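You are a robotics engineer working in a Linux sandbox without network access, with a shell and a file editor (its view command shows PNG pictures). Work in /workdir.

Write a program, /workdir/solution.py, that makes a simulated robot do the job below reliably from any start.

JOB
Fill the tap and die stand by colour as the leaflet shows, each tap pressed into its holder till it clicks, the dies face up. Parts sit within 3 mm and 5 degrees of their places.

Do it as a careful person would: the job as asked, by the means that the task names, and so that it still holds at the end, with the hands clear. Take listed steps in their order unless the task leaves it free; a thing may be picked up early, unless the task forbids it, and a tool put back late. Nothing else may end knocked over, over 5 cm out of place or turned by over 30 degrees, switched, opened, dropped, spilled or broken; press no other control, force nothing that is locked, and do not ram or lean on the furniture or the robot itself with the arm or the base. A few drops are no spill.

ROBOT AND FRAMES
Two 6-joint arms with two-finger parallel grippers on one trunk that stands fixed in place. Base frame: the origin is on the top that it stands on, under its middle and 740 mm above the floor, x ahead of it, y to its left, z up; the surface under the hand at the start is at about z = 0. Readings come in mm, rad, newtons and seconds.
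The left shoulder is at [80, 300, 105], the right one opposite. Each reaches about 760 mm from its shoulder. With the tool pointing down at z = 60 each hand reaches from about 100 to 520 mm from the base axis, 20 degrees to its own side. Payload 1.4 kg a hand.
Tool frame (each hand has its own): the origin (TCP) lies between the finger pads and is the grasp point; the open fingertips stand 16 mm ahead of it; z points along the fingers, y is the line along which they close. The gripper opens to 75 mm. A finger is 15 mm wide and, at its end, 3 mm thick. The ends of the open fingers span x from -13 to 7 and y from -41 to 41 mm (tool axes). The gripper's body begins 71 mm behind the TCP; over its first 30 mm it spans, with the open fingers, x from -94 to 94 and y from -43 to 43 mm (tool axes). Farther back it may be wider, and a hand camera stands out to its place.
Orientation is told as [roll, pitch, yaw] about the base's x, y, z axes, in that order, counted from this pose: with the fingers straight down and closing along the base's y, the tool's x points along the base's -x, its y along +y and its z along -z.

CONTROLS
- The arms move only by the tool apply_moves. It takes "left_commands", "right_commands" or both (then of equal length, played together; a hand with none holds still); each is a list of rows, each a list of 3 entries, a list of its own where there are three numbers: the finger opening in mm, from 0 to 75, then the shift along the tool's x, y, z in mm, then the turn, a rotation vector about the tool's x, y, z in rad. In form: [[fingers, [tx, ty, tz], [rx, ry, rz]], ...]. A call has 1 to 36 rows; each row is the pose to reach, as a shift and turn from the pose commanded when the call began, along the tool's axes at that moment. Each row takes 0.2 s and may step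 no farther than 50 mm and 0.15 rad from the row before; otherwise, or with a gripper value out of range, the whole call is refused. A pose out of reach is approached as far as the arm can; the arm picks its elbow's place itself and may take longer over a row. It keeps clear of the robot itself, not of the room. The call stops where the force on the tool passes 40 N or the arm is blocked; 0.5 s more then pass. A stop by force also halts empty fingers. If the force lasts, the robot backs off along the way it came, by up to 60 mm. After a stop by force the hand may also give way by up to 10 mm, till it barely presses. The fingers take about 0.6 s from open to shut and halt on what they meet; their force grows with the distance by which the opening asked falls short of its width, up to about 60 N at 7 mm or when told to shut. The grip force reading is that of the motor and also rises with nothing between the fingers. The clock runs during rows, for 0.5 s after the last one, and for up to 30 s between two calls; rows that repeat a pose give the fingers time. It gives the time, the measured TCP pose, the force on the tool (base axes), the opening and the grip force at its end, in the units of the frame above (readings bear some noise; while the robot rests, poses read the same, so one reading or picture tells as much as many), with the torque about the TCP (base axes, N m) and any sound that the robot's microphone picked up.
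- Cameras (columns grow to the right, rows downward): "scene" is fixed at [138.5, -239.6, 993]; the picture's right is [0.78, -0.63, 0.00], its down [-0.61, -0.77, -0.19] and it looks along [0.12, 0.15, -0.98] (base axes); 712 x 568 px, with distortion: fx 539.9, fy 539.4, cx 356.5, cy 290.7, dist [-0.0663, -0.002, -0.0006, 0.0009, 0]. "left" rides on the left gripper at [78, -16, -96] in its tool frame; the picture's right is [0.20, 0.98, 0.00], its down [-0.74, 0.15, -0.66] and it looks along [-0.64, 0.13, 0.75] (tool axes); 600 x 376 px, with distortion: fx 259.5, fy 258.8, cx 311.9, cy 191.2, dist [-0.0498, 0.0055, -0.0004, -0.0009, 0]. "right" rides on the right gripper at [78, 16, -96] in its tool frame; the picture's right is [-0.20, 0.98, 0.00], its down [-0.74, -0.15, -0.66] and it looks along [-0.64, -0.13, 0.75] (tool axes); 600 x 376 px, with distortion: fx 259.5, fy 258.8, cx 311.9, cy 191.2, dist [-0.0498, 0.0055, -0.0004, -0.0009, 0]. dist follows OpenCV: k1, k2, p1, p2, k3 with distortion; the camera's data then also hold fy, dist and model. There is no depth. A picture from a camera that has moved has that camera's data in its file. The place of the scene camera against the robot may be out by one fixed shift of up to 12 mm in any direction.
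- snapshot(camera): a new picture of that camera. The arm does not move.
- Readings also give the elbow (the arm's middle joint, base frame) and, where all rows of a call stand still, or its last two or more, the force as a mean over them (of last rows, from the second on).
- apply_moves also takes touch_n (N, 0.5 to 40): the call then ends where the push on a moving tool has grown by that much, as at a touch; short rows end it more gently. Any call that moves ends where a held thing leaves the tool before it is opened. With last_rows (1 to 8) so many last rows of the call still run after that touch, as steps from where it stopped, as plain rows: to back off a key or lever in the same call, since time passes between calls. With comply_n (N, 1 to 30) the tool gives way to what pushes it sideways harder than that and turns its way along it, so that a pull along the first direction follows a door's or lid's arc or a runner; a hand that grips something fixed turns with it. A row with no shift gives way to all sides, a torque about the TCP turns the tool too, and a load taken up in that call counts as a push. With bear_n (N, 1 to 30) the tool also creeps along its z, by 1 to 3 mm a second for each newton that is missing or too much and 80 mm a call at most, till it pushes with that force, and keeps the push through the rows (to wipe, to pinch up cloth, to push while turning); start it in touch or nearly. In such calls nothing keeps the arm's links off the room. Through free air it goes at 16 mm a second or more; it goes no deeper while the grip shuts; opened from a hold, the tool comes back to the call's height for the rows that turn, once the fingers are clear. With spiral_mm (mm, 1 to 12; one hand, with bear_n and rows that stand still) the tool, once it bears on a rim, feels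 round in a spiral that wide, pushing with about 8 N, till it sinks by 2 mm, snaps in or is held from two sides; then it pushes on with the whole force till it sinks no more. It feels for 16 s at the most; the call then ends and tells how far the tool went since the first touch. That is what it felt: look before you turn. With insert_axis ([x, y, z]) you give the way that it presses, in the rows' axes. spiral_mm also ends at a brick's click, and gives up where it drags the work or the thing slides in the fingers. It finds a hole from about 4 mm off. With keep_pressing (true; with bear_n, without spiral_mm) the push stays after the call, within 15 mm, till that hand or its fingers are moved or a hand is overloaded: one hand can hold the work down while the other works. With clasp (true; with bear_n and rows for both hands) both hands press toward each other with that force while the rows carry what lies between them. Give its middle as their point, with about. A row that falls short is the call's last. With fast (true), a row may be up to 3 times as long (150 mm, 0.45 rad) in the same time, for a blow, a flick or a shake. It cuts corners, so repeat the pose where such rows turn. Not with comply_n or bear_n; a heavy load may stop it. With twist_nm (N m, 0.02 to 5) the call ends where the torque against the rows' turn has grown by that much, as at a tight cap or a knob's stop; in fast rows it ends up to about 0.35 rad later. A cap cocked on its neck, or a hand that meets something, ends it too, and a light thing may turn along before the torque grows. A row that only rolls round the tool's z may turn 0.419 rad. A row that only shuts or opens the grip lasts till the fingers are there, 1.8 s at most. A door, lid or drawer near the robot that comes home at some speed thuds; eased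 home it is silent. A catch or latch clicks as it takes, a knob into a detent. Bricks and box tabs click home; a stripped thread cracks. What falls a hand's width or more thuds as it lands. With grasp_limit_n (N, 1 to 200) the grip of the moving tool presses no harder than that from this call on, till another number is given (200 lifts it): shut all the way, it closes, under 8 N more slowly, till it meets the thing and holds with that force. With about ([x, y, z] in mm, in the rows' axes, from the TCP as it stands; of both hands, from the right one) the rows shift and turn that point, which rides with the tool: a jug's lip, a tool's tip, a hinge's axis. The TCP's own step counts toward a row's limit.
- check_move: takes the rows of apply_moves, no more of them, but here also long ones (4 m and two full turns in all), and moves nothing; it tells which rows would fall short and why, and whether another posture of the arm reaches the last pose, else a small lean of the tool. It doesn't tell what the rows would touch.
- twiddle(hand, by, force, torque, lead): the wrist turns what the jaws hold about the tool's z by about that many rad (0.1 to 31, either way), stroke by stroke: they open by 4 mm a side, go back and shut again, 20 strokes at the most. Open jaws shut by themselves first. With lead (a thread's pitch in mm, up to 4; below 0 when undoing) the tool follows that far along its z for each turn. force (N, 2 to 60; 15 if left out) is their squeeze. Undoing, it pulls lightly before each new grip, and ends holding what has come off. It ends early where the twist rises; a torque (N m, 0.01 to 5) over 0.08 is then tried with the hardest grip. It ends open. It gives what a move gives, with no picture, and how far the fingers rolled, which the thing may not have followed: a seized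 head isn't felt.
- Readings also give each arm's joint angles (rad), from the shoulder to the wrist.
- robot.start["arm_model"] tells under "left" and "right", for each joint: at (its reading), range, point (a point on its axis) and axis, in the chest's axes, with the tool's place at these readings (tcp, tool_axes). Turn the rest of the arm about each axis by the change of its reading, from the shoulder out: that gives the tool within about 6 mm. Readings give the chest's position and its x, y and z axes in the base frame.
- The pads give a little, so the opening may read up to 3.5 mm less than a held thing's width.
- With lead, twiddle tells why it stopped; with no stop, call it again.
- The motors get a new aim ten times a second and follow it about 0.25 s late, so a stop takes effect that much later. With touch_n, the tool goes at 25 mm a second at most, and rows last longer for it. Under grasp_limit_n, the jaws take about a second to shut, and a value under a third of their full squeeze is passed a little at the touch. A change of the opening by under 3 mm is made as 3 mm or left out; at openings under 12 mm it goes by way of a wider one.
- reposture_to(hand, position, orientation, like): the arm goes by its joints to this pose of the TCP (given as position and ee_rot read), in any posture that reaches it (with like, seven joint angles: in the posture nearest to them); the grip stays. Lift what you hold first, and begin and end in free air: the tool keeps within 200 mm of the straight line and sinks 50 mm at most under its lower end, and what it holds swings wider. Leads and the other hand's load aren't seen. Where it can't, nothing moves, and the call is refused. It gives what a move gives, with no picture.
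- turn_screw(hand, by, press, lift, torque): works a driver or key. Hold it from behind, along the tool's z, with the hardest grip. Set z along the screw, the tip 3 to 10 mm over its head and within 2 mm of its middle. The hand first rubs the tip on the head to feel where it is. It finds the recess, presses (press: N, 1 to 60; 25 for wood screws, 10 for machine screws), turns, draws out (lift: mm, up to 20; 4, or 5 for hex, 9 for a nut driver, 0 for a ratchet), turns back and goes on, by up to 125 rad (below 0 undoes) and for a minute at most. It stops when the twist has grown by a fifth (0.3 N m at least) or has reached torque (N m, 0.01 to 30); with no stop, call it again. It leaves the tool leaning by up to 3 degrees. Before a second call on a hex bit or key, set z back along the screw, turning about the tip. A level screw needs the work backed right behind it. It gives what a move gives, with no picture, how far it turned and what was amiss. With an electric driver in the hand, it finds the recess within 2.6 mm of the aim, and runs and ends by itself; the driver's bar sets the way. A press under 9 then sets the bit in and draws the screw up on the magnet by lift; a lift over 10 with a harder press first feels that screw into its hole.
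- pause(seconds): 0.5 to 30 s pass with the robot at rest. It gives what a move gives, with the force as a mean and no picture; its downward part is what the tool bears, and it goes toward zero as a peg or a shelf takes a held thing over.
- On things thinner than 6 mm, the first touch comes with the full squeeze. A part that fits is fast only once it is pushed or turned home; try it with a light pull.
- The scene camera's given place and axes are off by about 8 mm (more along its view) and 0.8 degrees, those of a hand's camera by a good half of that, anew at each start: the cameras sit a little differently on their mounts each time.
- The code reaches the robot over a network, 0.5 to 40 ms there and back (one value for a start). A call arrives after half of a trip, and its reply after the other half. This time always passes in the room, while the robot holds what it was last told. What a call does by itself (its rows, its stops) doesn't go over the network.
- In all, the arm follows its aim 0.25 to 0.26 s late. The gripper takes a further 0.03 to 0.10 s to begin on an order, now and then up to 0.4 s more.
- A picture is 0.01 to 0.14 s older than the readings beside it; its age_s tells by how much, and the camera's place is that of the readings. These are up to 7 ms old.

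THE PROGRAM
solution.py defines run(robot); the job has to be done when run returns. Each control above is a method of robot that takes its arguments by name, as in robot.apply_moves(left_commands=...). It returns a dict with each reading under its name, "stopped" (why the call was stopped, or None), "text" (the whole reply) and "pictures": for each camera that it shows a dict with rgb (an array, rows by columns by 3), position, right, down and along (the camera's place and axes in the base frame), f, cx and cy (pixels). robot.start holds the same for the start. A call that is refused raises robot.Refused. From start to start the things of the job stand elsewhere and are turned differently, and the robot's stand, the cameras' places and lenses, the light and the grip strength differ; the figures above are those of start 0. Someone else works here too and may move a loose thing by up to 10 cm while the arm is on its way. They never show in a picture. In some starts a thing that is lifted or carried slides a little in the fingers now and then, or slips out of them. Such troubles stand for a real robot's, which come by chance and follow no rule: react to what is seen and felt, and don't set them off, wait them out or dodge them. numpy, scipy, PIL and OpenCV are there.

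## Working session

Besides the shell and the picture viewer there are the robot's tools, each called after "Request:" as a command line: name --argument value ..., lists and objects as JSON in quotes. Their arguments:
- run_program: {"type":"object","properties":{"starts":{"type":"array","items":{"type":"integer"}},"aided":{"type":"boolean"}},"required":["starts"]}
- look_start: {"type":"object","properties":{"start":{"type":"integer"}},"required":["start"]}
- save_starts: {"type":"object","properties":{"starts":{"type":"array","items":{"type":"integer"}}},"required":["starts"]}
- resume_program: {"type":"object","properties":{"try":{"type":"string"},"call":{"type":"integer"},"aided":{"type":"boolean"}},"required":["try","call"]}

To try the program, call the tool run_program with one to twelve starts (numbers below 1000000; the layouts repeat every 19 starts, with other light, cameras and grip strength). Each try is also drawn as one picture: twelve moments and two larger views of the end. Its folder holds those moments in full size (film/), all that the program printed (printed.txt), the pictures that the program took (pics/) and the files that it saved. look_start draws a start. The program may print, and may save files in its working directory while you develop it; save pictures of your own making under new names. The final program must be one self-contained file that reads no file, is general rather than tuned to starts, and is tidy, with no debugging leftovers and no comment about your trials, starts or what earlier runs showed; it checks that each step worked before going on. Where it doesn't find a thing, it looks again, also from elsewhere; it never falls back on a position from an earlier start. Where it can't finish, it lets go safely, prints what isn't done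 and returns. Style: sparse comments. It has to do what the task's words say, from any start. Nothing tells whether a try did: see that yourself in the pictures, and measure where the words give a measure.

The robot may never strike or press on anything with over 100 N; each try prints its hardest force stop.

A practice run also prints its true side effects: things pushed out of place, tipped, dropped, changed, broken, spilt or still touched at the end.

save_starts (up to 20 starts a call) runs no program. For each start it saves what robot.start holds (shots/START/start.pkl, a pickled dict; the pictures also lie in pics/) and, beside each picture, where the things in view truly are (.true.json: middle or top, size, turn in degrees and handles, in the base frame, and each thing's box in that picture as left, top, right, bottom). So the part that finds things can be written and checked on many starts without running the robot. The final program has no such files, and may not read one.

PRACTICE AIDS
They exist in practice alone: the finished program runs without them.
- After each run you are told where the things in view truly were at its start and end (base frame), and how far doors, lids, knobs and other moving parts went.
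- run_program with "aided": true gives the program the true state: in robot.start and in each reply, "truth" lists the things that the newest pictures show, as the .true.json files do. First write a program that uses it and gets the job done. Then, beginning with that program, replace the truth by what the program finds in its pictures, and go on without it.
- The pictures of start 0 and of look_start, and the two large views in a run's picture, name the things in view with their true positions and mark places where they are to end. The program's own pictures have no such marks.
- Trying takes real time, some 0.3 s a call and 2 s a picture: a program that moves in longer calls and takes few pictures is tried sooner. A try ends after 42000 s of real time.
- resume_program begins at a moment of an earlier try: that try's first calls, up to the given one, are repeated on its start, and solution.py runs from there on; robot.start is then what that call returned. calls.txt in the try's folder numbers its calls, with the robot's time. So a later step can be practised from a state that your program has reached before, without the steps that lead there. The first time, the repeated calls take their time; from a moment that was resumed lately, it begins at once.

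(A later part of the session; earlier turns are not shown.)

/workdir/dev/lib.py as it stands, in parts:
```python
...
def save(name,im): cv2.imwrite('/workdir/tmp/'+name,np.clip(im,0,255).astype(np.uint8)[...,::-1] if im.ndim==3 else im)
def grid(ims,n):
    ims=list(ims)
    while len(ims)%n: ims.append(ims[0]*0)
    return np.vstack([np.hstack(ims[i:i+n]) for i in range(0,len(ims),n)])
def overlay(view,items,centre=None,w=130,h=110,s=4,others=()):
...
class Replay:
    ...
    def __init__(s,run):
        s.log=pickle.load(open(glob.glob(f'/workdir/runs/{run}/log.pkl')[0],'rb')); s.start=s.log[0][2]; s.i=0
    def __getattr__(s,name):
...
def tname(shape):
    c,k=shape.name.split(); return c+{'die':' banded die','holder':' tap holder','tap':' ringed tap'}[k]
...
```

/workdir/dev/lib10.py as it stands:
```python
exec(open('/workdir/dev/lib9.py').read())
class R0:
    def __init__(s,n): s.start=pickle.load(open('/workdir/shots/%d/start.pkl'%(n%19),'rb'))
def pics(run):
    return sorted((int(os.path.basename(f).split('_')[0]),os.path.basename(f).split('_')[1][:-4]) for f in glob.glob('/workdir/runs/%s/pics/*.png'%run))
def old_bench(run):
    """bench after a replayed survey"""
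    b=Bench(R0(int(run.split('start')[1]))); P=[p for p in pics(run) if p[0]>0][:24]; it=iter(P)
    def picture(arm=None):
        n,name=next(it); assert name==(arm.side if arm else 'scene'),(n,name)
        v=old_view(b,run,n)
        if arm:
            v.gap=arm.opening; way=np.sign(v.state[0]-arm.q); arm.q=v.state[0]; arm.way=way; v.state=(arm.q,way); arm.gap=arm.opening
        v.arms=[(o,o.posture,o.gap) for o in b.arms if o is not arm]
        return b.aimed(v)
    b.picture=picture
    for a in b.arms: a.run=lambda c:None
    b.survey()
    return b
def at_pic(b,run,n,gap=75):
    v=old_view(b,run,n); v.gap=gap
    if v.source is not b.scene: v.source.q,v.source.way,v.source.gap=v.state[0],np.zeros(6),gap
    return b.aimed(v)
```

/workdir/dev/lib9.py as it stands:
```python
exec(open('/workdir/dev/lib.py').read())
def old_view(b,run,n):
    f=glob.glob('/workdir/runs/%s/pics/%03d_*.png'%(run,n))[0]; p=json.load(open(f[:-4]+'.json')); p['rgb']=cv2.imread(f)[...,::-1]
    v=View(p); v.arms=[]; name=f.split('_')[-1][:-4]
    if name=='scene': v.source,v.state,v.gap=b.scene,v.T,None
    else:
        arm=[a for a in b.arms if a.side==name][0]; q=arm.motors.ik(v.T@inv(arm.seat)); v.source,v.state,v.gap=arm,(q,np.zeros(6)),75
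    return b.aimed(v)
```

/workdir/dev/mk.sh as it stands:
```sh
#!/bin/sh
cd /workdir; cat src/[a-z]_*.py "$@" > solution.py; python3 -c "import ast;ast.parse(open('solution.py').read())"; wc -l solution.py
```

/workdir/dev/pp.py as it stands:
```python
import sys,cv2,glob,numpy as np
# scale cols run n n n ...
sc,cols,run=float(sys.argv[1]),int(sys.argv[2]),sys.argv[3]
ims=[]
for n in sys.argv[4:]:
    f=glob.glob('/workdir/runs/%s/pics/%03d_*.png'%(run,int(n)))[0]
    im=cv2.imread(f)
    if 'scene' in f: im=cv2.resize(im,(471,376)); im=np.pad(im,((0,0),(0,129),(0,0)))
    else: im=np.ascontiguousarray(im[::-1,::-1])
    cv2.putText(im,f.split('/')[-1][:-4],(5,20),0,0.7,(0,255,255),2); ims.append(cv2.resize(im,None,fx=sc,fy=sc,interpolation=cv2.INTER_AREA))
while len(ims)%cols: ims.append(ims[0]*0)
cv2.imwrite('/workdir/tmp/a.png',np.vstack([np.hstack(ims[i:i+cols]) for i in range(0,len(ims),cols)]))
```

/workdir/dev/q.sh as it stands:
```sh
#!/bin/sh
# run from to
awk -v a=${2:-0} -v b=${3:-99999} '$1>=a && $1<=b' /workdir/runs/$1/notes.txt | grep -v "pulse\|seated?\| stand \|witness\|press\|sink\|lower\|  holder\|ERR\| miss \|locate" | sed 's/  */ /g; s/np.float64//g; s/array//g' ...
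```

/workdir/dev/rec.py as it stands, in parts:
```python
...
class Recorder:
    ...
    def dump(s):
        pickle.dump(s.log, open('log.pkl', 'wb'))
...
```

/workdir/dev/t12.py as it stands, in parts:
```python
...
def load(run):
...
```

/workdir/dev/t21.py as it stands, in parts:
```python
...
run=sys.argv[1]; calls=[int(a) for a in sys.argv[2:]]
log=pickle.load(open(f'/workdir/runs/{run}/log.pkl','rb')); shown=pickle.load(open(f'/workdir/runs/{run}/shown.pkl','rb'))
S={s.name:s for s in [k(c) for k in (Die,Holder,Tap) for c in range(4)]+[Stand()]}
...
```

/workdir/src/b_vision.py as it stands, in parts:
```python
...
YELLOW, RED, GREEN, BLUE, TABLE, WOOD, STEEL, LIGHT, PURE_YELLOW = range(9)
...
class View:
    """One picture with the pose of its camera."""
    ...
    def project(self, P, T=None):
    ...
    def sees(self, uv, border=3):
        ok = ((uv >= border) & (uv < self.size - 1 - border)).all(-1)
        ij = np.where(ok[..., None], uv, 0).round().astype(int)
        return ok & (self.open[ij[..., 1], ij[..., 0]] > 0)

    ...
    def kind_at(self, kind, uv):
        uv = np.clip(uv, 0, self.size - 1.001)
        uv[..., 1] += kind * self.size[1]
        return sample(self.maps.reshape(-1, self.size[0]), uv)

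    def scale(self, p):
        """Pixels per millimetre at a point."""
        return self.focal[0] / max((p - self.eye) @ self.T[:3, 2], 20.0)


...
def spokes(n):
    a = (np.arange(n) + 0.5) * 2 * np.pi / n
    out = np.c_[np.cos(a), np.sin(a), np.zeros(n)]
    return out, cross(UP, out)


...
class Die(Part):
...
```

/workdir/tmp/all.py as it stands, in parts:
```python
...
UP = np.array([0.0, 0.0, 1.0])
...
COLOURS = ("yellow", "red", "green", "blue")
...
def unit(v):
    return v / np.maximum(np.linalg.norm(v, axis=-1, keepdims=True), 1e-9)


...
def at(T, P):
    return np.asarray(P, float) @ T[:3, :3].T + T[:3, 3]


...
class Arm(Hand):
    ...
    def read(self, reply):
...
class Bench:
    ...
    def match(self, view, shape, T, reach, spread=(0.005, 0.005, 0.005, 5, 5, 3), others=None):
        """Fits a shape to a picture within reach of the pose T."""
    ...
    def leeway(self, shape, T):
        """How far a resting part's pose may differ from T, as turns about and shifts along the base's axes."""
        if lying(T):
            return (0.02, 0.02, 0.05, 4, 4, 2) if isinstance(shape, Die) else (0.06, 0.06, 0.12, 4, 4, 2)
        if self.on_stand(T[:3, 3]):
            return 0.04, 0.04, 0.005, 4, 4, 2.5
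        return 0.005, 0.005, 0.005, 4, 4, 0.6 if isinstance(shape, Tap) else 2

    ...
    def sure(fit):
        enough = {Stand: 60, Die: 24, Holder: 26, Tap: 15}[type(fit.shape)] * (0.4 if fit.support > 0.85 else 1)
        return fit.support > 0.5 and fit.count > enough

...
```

```bash
cd /workdir && python3 dev/pp.py 0.62 4 067_start724 242 244 250 253 256 258 266 271 282 286 289 291; cat dev/e16.py; cat tmp/cfg.py
```

```text
class Dropper(Recorder):
    """Practice only: opens the fingers once in the first carry of chosen parts."""
    def apply_moves(s, **kw):
        job = s.job; key = list(kw)[0]; rows = kw[key]; call = Recorder.__getattr__(s, 'apply_moves')
        if job.held and job.held[0].name in s.todo and s.carrying and key.startswith(job.arm.side) and len(rows) > 4:
            s.todo.remove(job.held[0].name); k = int(s.random.integers(2, len(rows)))
            rows = [[min(job.arm.gap + 10, 75) if i >= k else r[0], r[1], r[2]] for i, r in enumerate(rows[:k + 2])]
            rows += [rows[-1]] * 3
            try: r = call(**{key: rows[:36]})
            except s.Refused: return call(**kw)
            r = dict(call(**{key: [[0, [0, 0, 0], [0, 0, 0]]] * 3})); r['stopped'] = 'test drop'
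            say('DROP', job.held[0].name, k, len(kw[key]))
            return r
        return call(**kw)


def run(robot):
    global REC
    REC = Dropper(robot); REC.carrying = False
    REC.random = np.random.default_rng(int(abs(robot.start['left_position'][0]) * 1000 + abs(robot.start['right_position'][1]) * 10) + SEED)
    REC.todo = [c + ' ' + k for k, n in KINDS.items() for c in REC.random.choice(COLOURS, n, replace=False)]
    try:
        job = REC.job = Job(REC); travel = job.travel
        def watched(arm, T):
            REC.carrying = True
            try: travel(arm, T)
            finally: REC.carrying = False
        job.travel = watched
        with contextlib.suppress(Snag): job.work()
        job.finish()
    except Exception: say(traceback.format_exc()); print(traceback.format_exc()[-400:])
    finish()

SEED = 14; KINDS = {'die': 1, 'holder': 1, 'tap': 1}
```

View /workdir/tmp/a.png

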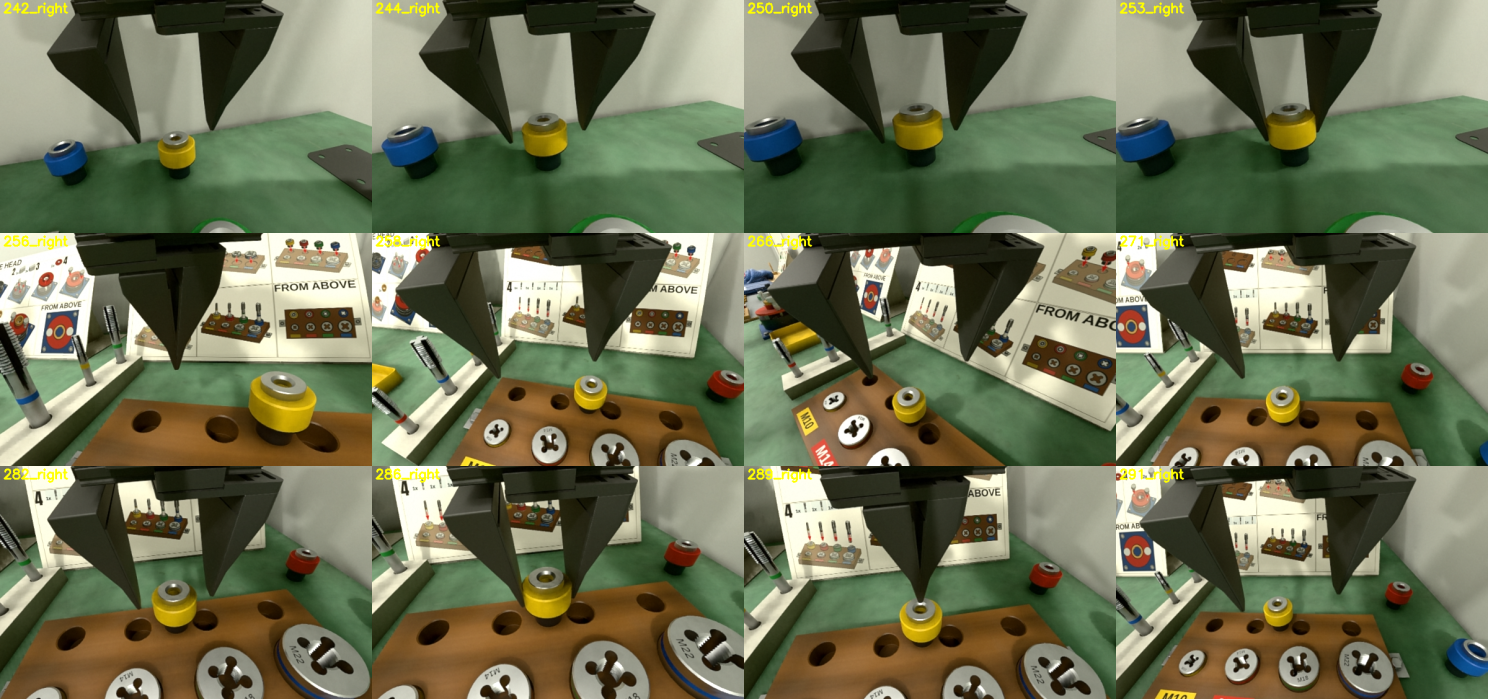

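```bash
cd /workdir && sed -i 's/REC.random.choice(COLOURS, n/REC.random.choice(COLS, n/' dev/e16.py && printf "\nSEED = 15; KINDS = {'die': 1, 'holder': 1, 'tap': 1}; COLS = ['yellow']\n" > tmp/cfg.py && sh dev/mk.sh dev/rec.py tmp/cfg.py dev/e16.py
```

```text
2498 solution.py
```

Request:
run_program --starts '[716,719,723,726]' --aided true

```text
start 716: the program ran to its end; ended at 913 s after 732 calls; force stops 0; side effects: none; picture: runs/068_start716/film.png
truly, at the start (base frame, mm): yellow tap holder middle [334.0, -374.0, 23.0], turned 25.0 degrees; yellow banded die middle [526.0, 75.0, 6.0], turned -61.0 degrees; red tap holder middle [484.0, -220.0, 23.0], turned 6.0 degrees; red banded die middle [372.0, 81.0, 7.0], turned -126.0 degrees; green tap holder middle [245.0, -314.0, 23.0], turned 23.0 degrees; green banded die middle [448.0, 78.0, 9.0], turned -88.0 degrees; blue tap holder middle [492.0, -365.0, 23.0], turned -115.0 degrees; blue banded die middle [163.0, -25.0, 11.0], turned 43.0 degrees; yellow ringed tap middle [383.0, 9.0, 49.0], turned -89.0 degrees; red ringed tap middle [253.0, 8.0, 54.0], turned -89.0 degrees; green ringed tap middle [448.0, 10.0, 61.0], turned -89.0 degrees; blue ringed tap middle [318.0, 8.0, 64.0], turned -89.0 degrees; knurled nut middle [357.0, 338.0, 86.0], turned -90.0 degrees; pipe guide middle [357.0, 383.0, 77.0], turned -90.0 degrees; die head cover middle [357.0, 383.0, 71.0], turned -90.0 degrees; chaser middle [333.0, 359.0, 45.0], turned -135.0 degrees
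truly, at the end (base frame, mm): yellow tap holder middle [407.0, -100.0, 29.0], turned 82.0 degrees; yellow banded die middle [347.0, -100.0, 27.0], turned -56.0 degrees; red tap holder middle [406.0, -165.0, 29.0], turned -25.0 degrees; red banded die middle [347.0, -165.0, 29.0], turned -147.0 degrees; green tap holder middle [407.0, -232.0, 29.0], turned 3.0 degrees; green banded die middle [347.0, -232.0, 31.0], turned -62.0 degrees; blue tap holder middle [407.0, -304.0, 29.0], turned -107.0 degrees; blue banded die middle [347.0, -304.0, 33.0], turned 8.0 degrees; yellow ringed tap middle [407.0, -100.0, 72.0], turned -58.0 degrees; red ringed tap middle [406.0, -165.0, 77.0], turned -154.0 degrees; green ringed tap middle [407.0, -232.0, 84.0], turned -115.0 degrees; blue ringed tap middle [407.0, -304.0, 87.0], turned -141.0 degrees; knurled nut middle [357.0, 338.0, 86.0], turned -90.0 degrees; pipe guide middle [357.0, 383.0, 77.0], turned -90.0 degrees; chaser middle [333.0, 359.0, 45.0], turned -135.0 degrees; die head cover middle [357.0, 383.0, 71.0], turned -90.0 degrees
All dies, holders and taps are in place.
real time 1148

start 719: the program ran to its end; ended at 1015 s after 823 calls; force stops 0; side effects: none; picture: runs/068_start719/film.png
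truly, at the start (base frame, mm): yellow tap holder middle [238.0, -354.0, 23.0], turned -124.0 degrees; yellow banded die middle [492.0, 187.0, 6.0], turned 35.0 degrees; red tap holder middle [561.0, -396.0, 23.0], turned -4.0 degrees; green tap holder middle [228.0, -181.0, 23.0], turned -46.0 degrees; green banded die middle [426.0, 86.0, 9.0], turned 55.0 degrees; blue tap holder middle [484.0, -243.0, 23.0], turned 114.0 degrees; blue banded die middle [113.0, 54.0, 11.0], turned -170.0 degrees; yellow ringed tap middle [368.0, -8.0, 49.0], turned -95.0 degrees; red ringed tap middle [239.0, 3.0, 54.0], turned -95.0 degrees; green ringed tap middle [433.0, -14.0, 61.0], turned -95.0 degrees; blue ringed tap middle [304.0, -3.0, 64.0], turned -95.0 degrees; knurled nut middle [357.0, 338.0, 86.0], turned -90.0 degrees; pipe guide middle [357.0, 383.0, 77.0], turned -90.0 degrees; die head cover middle [357.0, 383.0, 71.0], turned -90.0 degrees; chaser middle [381.0, 407.0, 45.0], turned 45.0 degrees; scrap tray middle [357.0, 211.0, 15.0], turned -90.0 degrees
truly, at the end (base frame, mm): yellow tap holder middle [407.0, -100.0, 29.0], turned 108.0 degrees; yellow banded die middle [346.0, -100.0, 27.0], turned 31.0 degrees; red tap holder middle [407.0, -165.0, 29.0], turned 30.0 degrees; red banded die middle [347.0, -165.0, 29.0], turned -85.0 degrees; green tap holder middle [407.0, -232.0, 29.0], turned -108.0 degrees; green banded die middle [347.0, -232.0, 31.0], turned 70.0 degrees; blue tap holder middle [407.0, -304.0, 29.0], turned 117.0 degrees; blue banded die middle [347.0, -304.0, 33.0], turned 67.0 degrees; yellow ringed tap middle [404.0, -52.0, 10.0], turned 116.0 degrees; red ringed tap middle [407.0, -165.0, 77.0], turned -156.0 degrees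; green ringed tap middle [407.0, -232.0, 84.0], turned -121.0 degrees; blue ringed tap middle [407.0, -304.0, 87.0], turned -148.0 degrees; knurled nut middle [357.0, 338.0, 86.0], turned -90.0 degrees; pipe guide middle [357.0, 383.0, 77.0], turned -90.0 degrees; die head cover middle [357.0, 383.0, 71.0], turned -90.0 degrees; scrap tray middle [357.0, 211.0, 15.0], turned -90.0 degrees
Not done: yellow tap (no safe way to take it)
real time 1274

start 723: the program ran to its end; ended at 1492 s after 1217 calls; force stops 0; side effects: none; picture: runs/068_start723/film.png
truly, at the start (base frame, mm): yellow tap holder middle [257.0, -346.0, 23.0], turned -69.0 degrees; yellow banded die middle [472.0, 208.0, 6.0], turned 40.0 degrees; red tap holder middle [416.0, -304.0, 23.0], turned 95.0 degrees; red banded die middle [298.0, 153.0, 7.0], turned -95.0 degrees; green tap holder middle [148.0, -312.0, 23.0], turned 107.0 degrees; green banded die middle [403.0, 138.0, 9.0], turned -86.0 degrees; blue tap holder middle [331.0, -356.0, 23.0], turned 104.0 degrees; blue banded die middle [31.0, 103.0, 11.0], turned 172.0 degrees; yellow ringed tap middle [310.0, 60.0, 49.0], turned -94.0 degrees; red ringed tap middle [180.0, 69.0, 54.0], turned -94.0 degrees; green ringed tap middle [374.0, 56.0, 61.0], turned -94.0 degrees; blue ringed tap middle [245.0, 64.0, 64.0], turned -94.0 degrees; knurled nut middle [307.0, 388.0, 86.0], turned -90.0 degrees; scrap tray middle [307.0, 261.0, 15.0], turned -90.0 degrees; chaser middle [331.0, 409.0, 45.0], turned -45.0 degrees; pipe guide middle [307.0, 433.0, 77.0], turned -90.0 degrees
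truly, at the end (base frame, mm): yellow tap holder middle [357.0, -50.0, 29.0], turned -38.0 degrees; yellow banded die middle [297.0, -50.0, 27.0], turned 135.0 degrees; red tap holder middle [357.0, -115.0, 29.0], turned 67.0 degrees; red banded die middle [297.0, -116.0, 29.0], turned -126.0 degrees; green tap holder middle [357.0, -182.0, 29.0], turned 109.0 degrees; green banded die middle [297.0, -182.0, 31.0], turned 62.0 degrees; blue tap holder middle [357.0, -254.0, 29.0], turned 103.0 degrees; blue banded die middle [297.0, -254.0, 33.0], turned 144.0 degrees; yellow ringed tap middle [357.0, -50.0, 72.0], turned -32.0 degrees; red ringed tap middle [357.0, -115.0, 77.0], turned -146.0 degrees; green ringed tap middle [357.0, -182.0, 84.0], turned -122.0 degrees; blue ringed tap middle [357.0, -254.0, 87.0], turned -146.0 degrees; knurled nut middle [307.0, 388.0, 86.0], turned -90.0 degrees; pipe guide middle [307.0, 433.0, 77.0], turned -90.0 degrees; chaser middle [283.0, 409.0, 45.0], turned -135.0 degrees; die head cover middle [307.0, 433.0, 71.0], turned -90.0 degrees
All dies, holders and taps are in place.
real time 1886

start 726: the program ran to its end; ended at 4046 s after 1663 calls; force stops 0; side effects: none; picture: runs/068_start726/film.png
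truly, at the start (base frame, mm): yellow tap holder middle [348.0, -346.0, 23.0], turned 85.0 degrees; yellow banded die middle [475.0, 206.0, 6.0], turned -50.0 degrees; red tap holder middle [584.0, -370.0, 23.0], turned 114.0 degrees; red banded die middle [252.0, 82.0, 7.0], turned -82.0 degrees; green tap holder middle [192.0, -276.0, 23.0], turned -133.0 degrees; green banded die middle [419.0, 140.0, 9.0], turned -90.0 degrees; blue tap holder middle [275.0, -386.0, 23.0], turned -150.0 degrees; blue banded die middle [175.0, -10.0, 11.0], turned -58.0 degrees; yellow ringed tap middle [448.0, 65.0, 49.0], turned -94.0 degrees; red ringed tap middle [318.0, 74.0, 54.0], turned -94.0 degrees; green ringed tap middle [513.0, 61.0, 61.0], turned -94.0 degrees; blue ringed tap middle [383.0, 70.0, 64.0], turned -94.0 degrees; knurled nut middle [357.0, 388.0, 86.0], turned -90.0 degrees; scrap tray middle [357.0, 261.0, 15.0], turned -90.0 degrees; chaser middle [333.0, 409.0, 45.0], turned -135.0 degrees; pipe guide middle [357.0, 433.0, 77.0], turned -90.0 degrees
truly, at the end (base frame, mm): yellow tap holder middle [407.0, -51.0, 29.0], turned 135.0 degrees; yellow banded die middle [347.0, -50.0, 27.0], turned 36.0 degrees; red tap holder middle [407.0, -114.0, 29.0], turned -161.0 degrees; red banded die middle [347.0, -115.0, 29.0], turned 162.0 degrees; green tap holder middle [407.0, -181.0, 29.0], turned -136.0 degrees; green banded die middle [347.0, -182.0, 31.0], turned -58.0 degrees; blue tap holder middle [407.0, -254.0, 29.0], turned -69.0 degrees; blue banded die middle [347.0, -254.0, 33.0], turned -120.0 degrees; yellow ringed tap middle [444.0, -68.0, 5.0], turned -175.0 degrees; red ringed tap middle [407.0, -114.0, 77.0], turned -131.0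 degrees; green ringed tap middle [407.0, -181.0, 84.0], turned -111.0 degrees; blue ringed tap middle [407.0, -254.0, 87.0], turned -137.0 degrees; knurled nut middle [357.0, 388.0, 86.0], turned -90.0 degrees; die head cover middle [357.0, 433.0, 71.0], turned -90.0 degrees; scrap tray middle [356.0, 261.0, 15.0], turned -91.0 degrees; draining block middle [416.0, 68.0, 14.0], turned -94.0 degrees
Not done: yellow tap (not found)
real time 4238
```

```bash
cd /workdir && python3 dev/drops.py 068 2500
```

```text
== 068_start716
  yellow die: 42:l-38/20 c6.7>340,-101,22 DROP@57 T(347,-100,27 t0) F67(340,-99,28 t0)
  yellow holder: 258:r-75/10 c4.3>400,-102,6 DROP@269 T(391,-266,49 t0) F280(381,-268,49 t0) 290:r5/10 c4.0>399,-102,6 T(407,-100,29 t0)
  yellow tap: 452:r32/20 c3.6>399,-102,28 DROP@465 T(385,-122,35 t95) F474(376,-124,32 t89) 622:r149/-6 c104.1>164,-50,5 650:r-150/-37 c52.2>399,-102,28 693:r30/20 c3.0>399,-102,28 T(407,-100,72 t0)
== 068_start719
  yellow die: 42:l20/20 c6.7>332,-101,22 DROP@59 T(357,-92,32 t0) F69(341,-91,32 t180) 85:r-11/10 c4.4>332,-101,22 T(346,-100,27 t0)
  blue die: 272:r-12/0 c4.3>329,-306,22 SLIP T(144,106,11 t0) F293(132,106,11 t0) 326:r79/10 c3.3>329,-306,22 T(347,-304,33 t0)
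  yellow holder: 381:r-55/10 c2.5>392,-103,6 DROP@394 T(303,-409,19 t90) F404(286,-410,19 t90) 539:r-60/40 c40.6>120,-60,19 585:l-90/44 c24.4>135,90,0 629:r104/20 c5.0>392,-102,6 T(407,-100,29 t0)
  yellow tap: 654:r20/20 c3.3>392,-102,28 DROP@666 T(404,-52,10 t97) F675(388,-53,6 t89)
== 068_start723
  yellow die: 42:l-84/10 c5.7>302,-53,22 DROP@56 T(462,146,6 t0) F65(471,140,6 t0) 267:r82/40 c72.2>85,-78,15 !no clear way T(462,146,19 t0) !no clear way T(464,147,54 t1) !no clear way T(466,148,70 t2) 309:r0/-30 c55.2>85,-108,15 !part is not where it w 365:l-92/44 c70.8>95,-102,15 406:r-150/-37 c38.4>165,-30,0 !no clear way F320(122,-76,6 t0) T(90,-108,15 t90) 426:r29/48 c39.7>90,-105,0 !no clear way 444:l-150/27 c55.3>165,-24,15 487:r89/44 c36.9>90,-105,0 T(83,-109,6 t0) 543:r58/0 c3.8>302,-54,22 T(297,-50,27 t0)
  green die: 90:l-13/10 c8.2>135,-90,0 134:r70/0 c2.4>300,-185,22 SLIP T(211,-89,9 t0) F154(215,-91,9 t0) 183:r161/0 c5.9>300,-185,22 T(297,-182,31 t0)
  blue die: 220:l0/-10 c11.9>135,-75,0 SLIP T(33,99,11 t0) !part slipped out F242(40,100,11 t0) 659:l0/-10 c13.8>150,-45,0 704:r71/10 c2.9>298,-257,22 T(297,-254,33 t0)
  yellow holder: 742:r-13/10 c2.7>362,-54,6 DROP@753 T(371,-117,49 t0) F767(374,-122,49 t0) 775:r29/10 c1.9>362,-55,6 T(357,-50,29 t0)
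  yellow tap: 915:r78/20 c3.6>362,-54,28 DROP@927 T(381,8,5 t90) F937(389,3,6 t89) 1097:r18/18 c105.9>46,-100,5 1130:l29/-37 c47.3>362,-55,28 1177:r39/20 c3.0>362,-55,28 T(357,-50,72 t0)
== 068_start726
  yellow die: 46:l-1/10 c4.3>333,-53,22 DROP@63 T(422,207,6 t180) F72(411,202,6 t0) 184:l-15/0 c13.2>334,-53,22 T(347,-50,27 t180)
  yellow holder: 307:r25/10 c2.6>393,-54,6 DROP@318 T(405,-277,49 t0) F329(391,-280,49 t0) 338:r-8/10 c2.1>393,-54,6 T(407,-51,29 t0)
  yellow tap: 577:l-32/20 c6.0>394,-54,28 DROP@589 T(444,-68,5 t90)
```

```bash
cd /workdir && grep -h "face\|FACE" runs/068*/notes.txt | cut -c1-100; sh dev/q.sh 068_start726 60 230 | grep -v "stops so far" | grep -v "spot\|at grasp\|in hand" | head -50; awk '$1>=589' runs/068_start726/notes.txt | grep "locate" | sed 's/np.float64//g; s/array//g; s/  */ /g' | cut -c1-70 | head -70
```

```text
  70   face 0.92 0.95 1.5 0.309
  72   face 1.0 1.0 1.5 0.125
  74   face 0.98 1.0 1.5 0.184
  74   FACE yellow die 0.206
  71   face 0.91 1.0 1.5 0.367
  73   face 0.94 1.0 1.5 0.123
  75   face 0.96 1.0 1.4 0.201
  75   FACE yellow die 0.230
 295   face 1.0 1.0 1.4 0.285
 297   face 0.98 1.0 1.4 0.384
 299   face 0.96 1.0 1.4 0.323
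 299   FACE blue die 0.331
  67   face 0.89 1.0 1.5 0.081
  69   face 0.89 1.0 1.5 0.039
  71   face 0.87 1.0 1.5 0.015
  71   FACE yellow die 0.030
 156   face 1.0 1.0 1.4 0.327
 158   face 1.0 1.0 1.4 0.267
 160   face 0.94 1.0 1.4 0.298
 160   FACE green die 0.295
 244   face 1.0 1.0 1.3 0.246
 245   FACE blue die 0.246
 263   face 0.98 1.0 1.4 0.045
 265   face 0.89 1.0 1.5 0.012
 267   face 0.88 1.0 1.5 0.006
 267   FACE yellow die 0.016
 322   face 1.0 1.0 1.5 0.014
 324   face 1.0 1.0 1.5 0.003
 326   face 1.0 1.0 1.5 0.002
 326   FACE yellow die 0.005
 509   face 0.76 1.0 1.5 0.102
 511   face 1.0 1.0 1.5 0.051
 513   face 0.98 1.0 1.5 0.034
 513   FACE yellow die 0.059
  74   face 0.76 1.0 1.5 0.079
  76   face 0.77 1.0 1.5 0.025
  78   face 0.75 1.0 1.5 0.144
  78   FACE yellow die 0.068
 63 DROP yellow die 4 27
 63 REMARK test drop []
 63 SNAG the arm was stopped
 63 TRUE yellow banded die [422.0, 207.0, 6.0] tilt 180 [0.0, 11.0]
 72 found [410.9 202.4 5.5] 0
 72 TRUE yellow banded die [422.0, 207.0, 6.0] tilt 180 [0.0, 11.0]
 74 face 0.76 1.0 1.5 0.079
 76 face 0.77 1.0 1.5 0.025
 78 face 0.75 1.0 1.5 0.144
 78 FACE yellow die 0.068
 78 TRUE yellow banded die [422.0, 207.0, 6.0] tilt 180 [0.0, 11.0]
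 99 red die right (yaw 148 tilt 0) 6.2 [ 333.5 -118. 22. ] None
 108 gap 36.8 49.9
 128 TRUE red banded die [347.0, -115.0, 29.0] tilt 0 [22.0, 36.0]
 162 blue die right (yaw 70 tilt 0) 1.9 [ 333.1 -257.3 22. ] None
 169 gap 54.0 50.1
 183 TRUE blue banded die [347.0, -254.0, 33.0] tilt 0 [22.0, 44.0]
 184 yellow die left (yaw -15 tilt 0) 13.2 [333.5 -53.3 22. ] None
 193 gap 28.8 49.5
 217 TRUE yellow banded die [347.0, -50.0, 27.0] tilt 180 [22.0, 33.0]
 226 green die left (yaw -109 tilt 32) 12.6 [165. -90. 0.] None
 593 locate [(0.11, ([ 289., -200., 31.]), 52), (0.08, ([466., 600., 1
 597 locate [(0.08, ([ 912., -389., 19.]), 74), (0.05, ([ 900., -382.,
 600 locate [(0.07, ([ 900., -382., 28.]), 71), (0.05, ([ 883., -364.,
 603 locate [(0.12, ([292., -41., 49.]), 0), (0.09, ([613., -69., 49.]
 610 locate [(0.16, ([294., -67., 49.]), 0), (-0.0, ([292., -41., 49.]
 612 locate [(0.07, ([613., -69., 49.]), 0), (0.05, ([292., -41., 49.]
 615 locate [(0.05, ([374., -83., 72.]), 43), (0.03, ([ 414., -171., 3
 618 locate [(0.04, ([ 911., -391., 20.]), 73), (0.02, ([ 420., -178.,
 620 locate [(0.07, ([ 576., -187., 49.]), 0), (0.05, ([ 911., -391., 
 623 locate [(0.16, ([ 362., -198., 58.]), 42), (0.08, ([ 360., -210.,
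 629 locate [(0.11, ([ 371., -198., 53.]), 23), (0.1, ([ 378., -178., 
 632 locate [(0.15, ([ 378., -133., 75.]), 52), (0.08, ([ 912., -390.,
 639 locate [(0.01, ([ 314., -170., 43.]), 18), (0.01, ([ 365., -177.,
 641 locate [(0.09, ([ 902., -381., 28.]), 71), (0.06, ([ 912., -390.,
 644 locate [(0.06, ([ 902., -381., 28.]), 71), (0.05, ([ 912., -390.,
 647 locate [(0.06, ([ 639., -192., 6.]), 89), (0.05, ([ 641., -191., 
 651 locate [(0.06, ([612., -67., 49.]), 0), (0.05, ([ 913., -389., 19
 653 locate [(0.07, ([ 913., -389., 19.]), 74), (0.05, ([ 893., -372.,
 655 locate [(0.05, ([ 883., -364., 38.]), 47), (0.03, ([ 914., -384.,
 658 locate [(0.05, ([574., 251., 49.]), 0), (0.03, ([608., 59., 49.])
 662 locate [(0.06, ([ 912., -388., 19.]), 73), (0.04, ([612., -67., 4
 665 locate [(0.06, ([ 912., -388., 19.]), 73), (0.04, ([612., -67., 4
 669 locate [(0.05, ([577., 250., 49.]), 0), (0.04, ([612., -67., 49.]
 671 locate [(0.04, ([612., -67., 49.]), 0), (0.03, ([ 902., -382., 28
 673 locate [(0.04, ([612., -67., 49.]), 0), (0.03, ([ 902., -382., 28
 677 locate [(0.03, ([612., -67., 49.]), 0), (0.03, ([ 911., -390., 19
 679 locate [(0.07, ([ 569., -184., 49.]), 0), (0.03, ([612., -67., 49
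 682 locate [(0.07, ([ 569., -184., 49.]), 0), (0.05, ([ 901., -382., 
 685 locate [(0.13, ([ 569., -184., 49.]), 0), (0.02, ([ 355., -180., 
 692 locate [(-0.1, ([ 609., -200., 38.]), 124), (-0.17, ([ 614., -210
 694 locate [(0.03, ([ 381., -208., 37.]), 126), (0.03, ([ 893., -371.
 696 locate [(0.04, ([ 925., -392., 6.]), 89), (0.03, ([ 381., -208., 
 700 locate [(0.09, ([ 912., -388., 19.]), 72), (0.07, ([ 901., -382.,
 703 locate [(0.06, ([ 912., -388., 19.]), 72), (0.05, ([612., -66., 4
 707 locate [(0.07, ([612., 58., 49.]), 0), (0.03, ([612., -63., 49.])
 709 locate [(0.14, ([285., 462., 49.]), 0), (0.07, ([612., 58., 49.])
 716 locate [(-0.19, ([285., 462., 49.]), 0)]
 718 locate [(0.07, ([612., 58., 49.]), 0), (0.07, ([287., 458., 49.])
 719 locate [(0.08, ([ 288., -178., 34.]), 46), (0.07, ([287., 458., 4
 722 locate [(0.08, ([ 288., -178., 34.]), 46), (0.01, ([ 912., -388.,
 724 locate [(0.07, ([612., -66., 49.]), 0), (0.06, ([ 910., -388., 21
 725 locate [(0.08, ([ 912., -388., 19.]), 72), (0.08, ([ 912., -388.,
 810 locate [(0.09, ([ 380., -213., 67.]), 56), (0.05, ([ 374., -214.,
 814 locate [(0.11, ([ 577., -187., 49.]), 0), (0.09, ([ 899., -375., 
 817 locate [(0.2, ([293., -48., 49.]), 0), (0.08, ([ 578., -188., 49.
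 823 locate [(0.08, ([295., -69., 49.]), 0), (-0.0, ([293., -48., 49.]
 826 locate [(0.21, ([291., -45., 49.]), 0), (0.06, ([ 884., -363., 38
 833 locate [(0.18, ([294., -63., 49.]), 0), (-0.0, ([291., -45., 49.]
 835 locate [(0.06, ([ 580., -205., 49.]), 0), (0.01, ([614., -71., 49
 838 locate [(0.01, ([ 910., -384., 18.]), 106), (0.0, ([ 301., -168.,
 841 locate [(0.08, ([ 579., -188., 49.]), 0), (0.04, ([ 382., -208., 
 843 locate [(0.06, ([ 382., -208., 49.]), 110), (0.06, ([ 900., -376.
 846 locate [(0.23, ([ 359., -171., 87.]), 148), (0.22, ([ 366., -171.
 852 locate [(0.08, ([ 367., -200., 72.]), 148), (0.08, ([ 391., -199.
 855 locate [(0.13, ([ 375., -171., 61.]), 148), (0.06, ([612., -65., 
 861 locate [(0.03, ([ 378., -190., 32.]), 89), (0.01, ([ 383., -168.,
 863 locate [(0.05, ([ 378., -203., 58.]), 126), (0.05, ([ 884., -363.
 866 locate [(0.03, ([ 884., -363., 38.]), 47), (0.02, ([ 894., -372.,
 869 locate [(0.01, ([441., 571., 26.]), 60), (0.0, ([441., 572., 27.]
 873 locate [(0.03, ([612., -66., 49.]), 0), (0.02, ([ 589., -193., 49
 875 locate [(0.07, ([ 902., -380., 27.]), 73), (0.04, ([ 927., -395.,
 877 locate [(0.05, ([575., 251., 49.]), 0), (0.04, ([611., 58., 49.])
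 880 locate [(0.1, ([611., 58., 49.]), 0), (0.06, ([380., -23., 49.]),
 884 locate [(0.04, ([ 921., -397., 13.]), 80), (0.03, ([ 391., -212.,
 887 locate [(0.03, ([ 921., -397., 13.]), 80), (0.02, ([ 391., -212.,
 891 locate [(0.04, ([612., -66., 49.]), 0), (0.03, ([ 884., -363., 38
 893 locate [(0.04, ([612., -66., 49.]), 0), (0.03, ([ 884., -363., 38
 895 locate [(0.04, ([612., -66., 49.]), 0), (0.03, ([ 884., -363., 38
 899 locate [(0.03, ([ 911., -390., 18.]), 72), (0.02, ([ 921., -397.,
 901 locate [(0.11, ([ 578., -187., 49.]), 0), (0.04, ([ 571., -181., 
```

```bash
cd /workdir && export OMP_NUM_THREADS=1 OPENBLAS_NUM_THREADS=1; cat dev/sv.py; grep -l "lettering" dev/*.py; grep -c "  face " runs/*/notes.txt | grep -v ":0"
```

```text
exec(open('/workdir/dev/lib.py').read())
import multiprocessing as mp
def one(d):
    run=d.split('/')[-1]; n=int(run.split('start')[1]); t=time.time()
    b=Bench(Replay(run)); logs={}
    disc0=Bench.discover
    def disc1(s,views,shape,*a,**k):
        r=disc0(s,views,shape,*a,**k); logs[shape]=s.log; return r
    b.discover=lambda *a,**k: disc1(b,*a,**k)
    if not b.survey(): return run+' NO STAND'
    tr=TRUTH[n%19]
    E={s:b.things[s].T[:2,3]-tr[tname(s)]['centre'][:2] for s in b.shapes if s in b.things}
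    m=np.median(list(E.values()),0)
    out=f'{run} L{n%19} {time.time()-t:.0f}s shift {m.round(0)} worst {max(norm(e-m) for e in E.values()):.0f} '
    out+='rack %s'%(b.rack[:2,3]-m-np.mean([tr[tname(s)]['centre'][:2] for s in b.shapes[8:]],0)).round(0)
    for s in b.shapes:
        L=sorted([x[0] for x in logs[s] if s not in E or x[0]==max(y[0] for y in logs[s]) or norm(x[1]-b.things[s].T[:2,3])>20],reverse=True)+[0,0]
        if s not in E or norm(E[s]-m)>6 or L[0]<0.5 or L[1]>0.5*L[0]: out+=f' [{s.name} {None if s not in E else (E[s]-m).round(0)} {[(float(a),b_.tolist()) for a,b_ in sorted(logs[s],key=lambda x:-x[0])[:3]]}]'
    del b.discover; job=Job.__new__(Job); job.bench=b; job.planner=Planner(b); b.robot=None
    for a in b.arms: a.robot=None
    b.views=None; b.ground.field=None
    _P(open(f'/workdir/tmp/b{n}.pkl','wb')).dump(job)
    return out
if __name__=='__main__':
    ds=[d for a in sys.argv[1:] for d in sorted(glob.glob(f'/workdir/runs/{a}*'))]
    with mp.get_context('fork').Pool(2) as p:
        for o in p.imap(one,ds): print(o,flush=True)
runs/031_start401/notes.txt:33
runs/031_start404/notes.txt:27
runs/031_start405/notes.txt:30
runs/031_start407/notes.txt:33
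runs/032_start311/notes.txt:12
runs/032_start321/notes.txt:6
runs/032_start400/notes.txt:15
runs/032_start403/notes.txt:12
runs/051_start502/notes.txt:3
runs/051_start503/notes.txt:3
runs/058_start513/notes.txt:3
runs/060_start700/notes.txt:12
runs/060_start701/notes.txt:3
runs/060_start702/notes.txt:13
runs/060_start703/notes.txt:3
runs/060_start704/notes.txt:3
runs/064_start497/notes.txt:3
runs/068_start716/notes.txt:3
runs/068_start719/notes.txt:6
runs/068_start723/notes.txt:16
runs/068_start726/notes.txt:3
```

```bash
cd /workdir && export OMP_NUM_THREADS=1 OPENBLAS_NUM_THREADS=1; cat > dev/t122.py <<'EOF'
exec(open('/workdir/dev/lib.py').read())
out=[]
for f in sorted(glob.glob('/workdir/runs/*/notes.txt')):
    d=os.path.dirname(f)
    if '  face ' not in open(f).read(): continue
    if not os.path.exists(d+'/log.pkl'): print('no log',d); continue
    log=pickle.load(open(d+'/log.pkl','rb'))
    for i,tag,C,items in pickle.load(open(d+'/shown.pkl','rb')):
        if tag!='face': continue
        name,T=items[0]; s=Die(COLOURS.index(name.split()[0])); r=log[i][2]
        t=[t for t in r.get('truth') or [] if t['name']==tname(s)]
        if t: out.append(dict(run=d.split('/')[-1],i=i,colour=s.colour,T=T,C=C,pic=list(r['pictures'].values())[0],tilt=t[0]['tilt'],centre=t[0]['centre']))
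    del log
pickle.dump(out,open('/workdir/tmp/faces.pkl','wb')); print(len(out))
EOF
python3 dev/t122.py
cat > dev/t123.py <<'EOF'
exec(open('/workdir/dev/lib.py').read())
D=pickle.load(open('/workdir/tmp/faces.pkl','rb')); ims=[]
for d in D:
    if d['run'] in('068_start726','068_start723') and d['colour']==0 and not 300<d['i']<330:
        v=View(d['pic']); v.T=d['C']; s=Die(0)
        im=np.ascontiguousarray(overlay(v,[(s,d['T'])],at(d['T'],UP*s.height),64,64,4)); cv2.putText(im,'%s %d t%d'%(d['run'][-3:],d['i'],d['tilt']),(5,20),0,0.6,(255,255,0),2); ims.append(im)
save('a.png',grid(ims,6))
EOF
python3 dev/t123.py
```

```text
no log /workdir/runs/031_start401
no log /workdir/runs/031_start404
no log /workdir/runs/031_start405
no log /workdir/runs/031_start407
no log /workdir/runs/032_start311
no log /workdir/runs/032_start321
no log /workdir/runs/032_start400
no log /workdir/runs/032_start403
no log /workdir/runs/051_start502
no log /workdir/runs/051_start503
no log /workdir/runs/058_start513
no log /workdir/runs/060_start700
no log /workdir/runs/060_start701
no log /workdir/runs/060_start702
no log /workdir/runs/060_start703
no log /workdir/runs/060_start704
28
```

View /workdir/tmp/a.png

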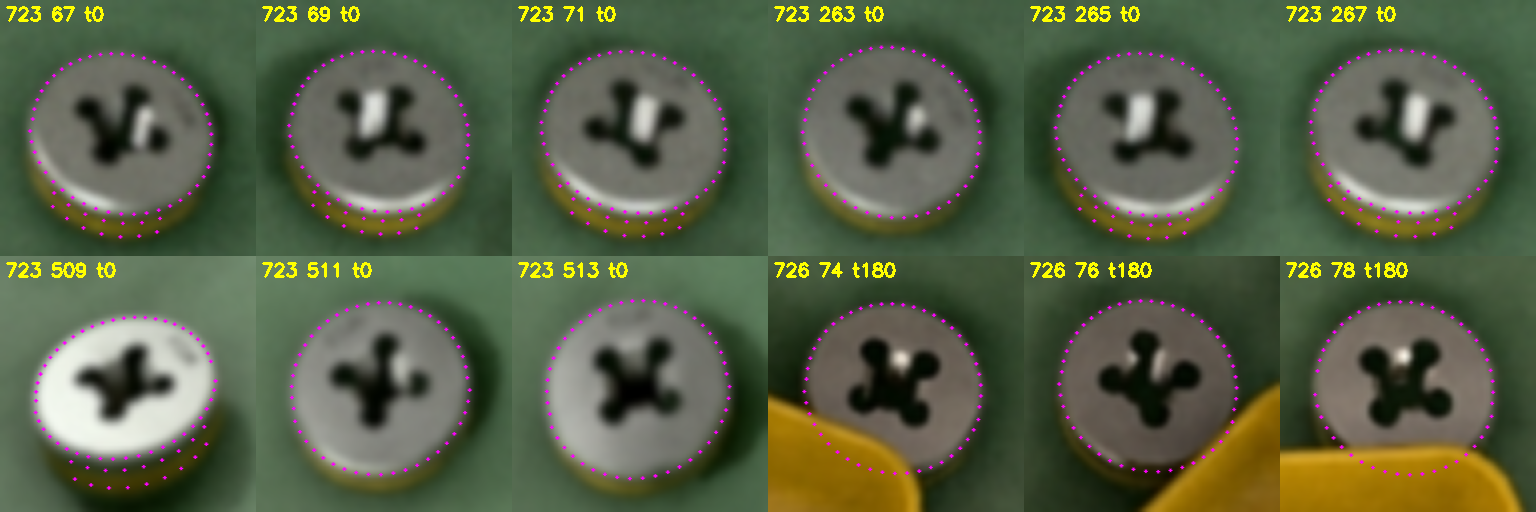

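```bash
cd /workdir && export OMP_NUM_THREADS=1 OPENBLAS_NUM_THREADS=1; ls -d runs/*/pics | wc -l; ls -d runs/*/pics | cut -d/ -f2 | cut -d_ -f1 | uniq -c | tr '\n' ' '; cat > dev/t124.py <<'EOF'
exec(open('/workdir/dev/lib10.py').read())
RAD=np.arange(0.3,1.101,0.02)
for run in sys.argv[1:]:
    try: b=old_bench(run)
    except Exception as e: print(run,e); continue
    out=[]
    def take(v,n):
        for s in b.shapes[:4]:
            if s not in b.things: continue
            T=b.things[s].T; d=unit(v.eye-T[:3,3])
            if not 1.15<v.scale(T[:3,3])<2.6 or d[2]<0.68: continue
            f=b.match(v,s,T,12,b.leeway(s,T))
            if f.support>0.72 and f.shown>0.7 and b.sure(f):
                uv=v.project(at(f.T,spokes(144)[0][:,None]*RAD[:,None]*s.radius+UP*s.height))
                out.append(dict(run=run,n=n,side=v.source.side,colour=s.colour,scale=v.scale(T[:3,3]),el=d[2],support=f.support,shown=f.shown,sees=v.sees(uv),maps=np.array([v.kind_at(k,uv) for k in range(8)]),up=True))
    for i,v in enumerate(b.views):
        if v.source is not b.scene: take(v,-i)
    for n,name in [p for p in pics(run) if p[0]>0][24:110]:
        if name!='scene': take(at_pic(b,run,n,60),n)
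    pickle.dump(out,open('/tmp/f_%s.pkl'%run,'wb'))
EOF
(python3 dev/t124.py $(ls runs | grep ^067) & python3 dev/t124.py $(ls runs | grep ^061); wait); ls /tmp/f_* | wc -l
```

```text
37
      1 002      12 061       2 062       1 063       2 064       1 065       2 066      12 067       4 068 15Traceback (most recent call last):
  File "/workdir/dev/t124.py", line 19, in <module>
    if name!='scene': take(at_pic(b,run,n,60),n)
                           ~~~~~~^^^^^^^^^^^^
  File "<string>", line 21, in at_pic
  File "<string>", line 8, in old_view
  File "/workdir/tmp/all.py", line 1229, in aimed
    view.T = view.source.camera(view.state)
             ~~~~~~~~~~~~~~~~~~^^^^^^^^^^^^
  File "/workdir/tmp/all.py", line 830, in camera
    return self.chain.fk(self.true_joints(*state)) @ self.mount
                         ~~~~~~~~~~~~~~~~^^^^^^^^
  File "/workdir/tmp/all.py", line 827, in true_joints
    return q + self.terms(q, way) @ self.x[:13]
               ~~~~~~~~~~^^^^^^^^
  File "/workdir/tmp/all.py", line 822, in terms
    weight = self.chain.weight(q)
  File "/workdir/tmp/all.py", line 187, in weight
    T, points, axes = self.links(q)
                      ~~~~~~~~~~^^^
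  File "/workdir/tmp/all.py", line 135, in links
    for p, a, turn in zip(self.point, self.axis, q - self.zero):
                                                 ~~^~~~~~~~~~~
TypeError: unsupported operand type(s) for -: 'NoneType' and 'float'
```

```bash
cd /workdir && export OMP_NUM_THREADS=1 OPENBLAS_NUM_THREADS=1; python3 - <<'EOF'
s=open('dev/t124.py').read()
s=s.replace("        if name!='scene': take(at_pic(b,run,n,60),n)","        with contextlib.suppress(TypeError):\n            if name!='scene': take(at_pic(b,run,n,60),n)").replace("    try: b=old","    if os.path.exists('/tmp/f_%s.pkl'%run): continue\n    try: b=old")
open('dev/t124.py','w').write(s)
EOF
R=$(ls runs | grep "^06[17]"); (python3 dev/t124.py $R & python3 dev/t124.py $(echo $R | tr ' ' '\n' | tac); wait)
cat > dev/t125.py <<'EOF'
exec(open('/workdir/dev/lib.py').read())
RAD=np.arange(0.3,1.101,0.02)
D=sum((pickle.load(open(f,'rb')) for f in sorted(glob.glob('/tmp/f_*.pkl'))),[])
for d in pickle.load(open('/workdir/tmp/faces.pkl','rb')):
    v=View(d['pic']); v.T=d['C']; s=Die(d['colour']); uv=v.project(at(d['T'],spokes(144)[0][:,None]*RAD[:,None]*s.radius+UP*s.height))
    D.append(dict(run=d['run'],n=d['i'],side='?',colour=s.colour,scale=v.scale(d['T'][:3,3]),el=unit(v.eye-d['T'][:3,3])[2],support=1,shown=1,sees=v.sees(uv),maps=np.array([v.kind_at(k,uv) for k in range(8)]),up=d['tilt']<90))
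pickle.dump(D,open('/workdir/tmp/polar.pkl','wb'))
print(len(D),np.bincount([d['colour'] for d in D]))
rng=np.random.default_rng(0); ims=[]
for c,n in ((0,21),(1,3),(2,3),(3,3)):
    L=[d for d in D if d['colour']==c and d['sees'].all() and d['scale']>1.35]
    for i in rng.choice(len(L),n,replace=False):
        d=L[i]; m=d['maps'][LIGHT].T; m=(m-np.median(m[15:28]))*250+170
        im=cv2.resize(m,None,fx=3.5,fy=2.5,interpolation=cv2.INTER_CUBIC).clip(0,255).astype(np.uint8); im=np.ascontiguousarray(np.repeat(im[...,None],3,2))
        cv2.putText(im,'%s %d %.1f %.2f'%(d['run'][-3:],d['n'],d['scale'],d['el']),(5,12),0,0.4,(255,0,0),1); ims.append(im)
save('a.png',grid(ims,3))
EOF
python3 dev/t125.py
```

```text
291 [68 74 58 91]
```

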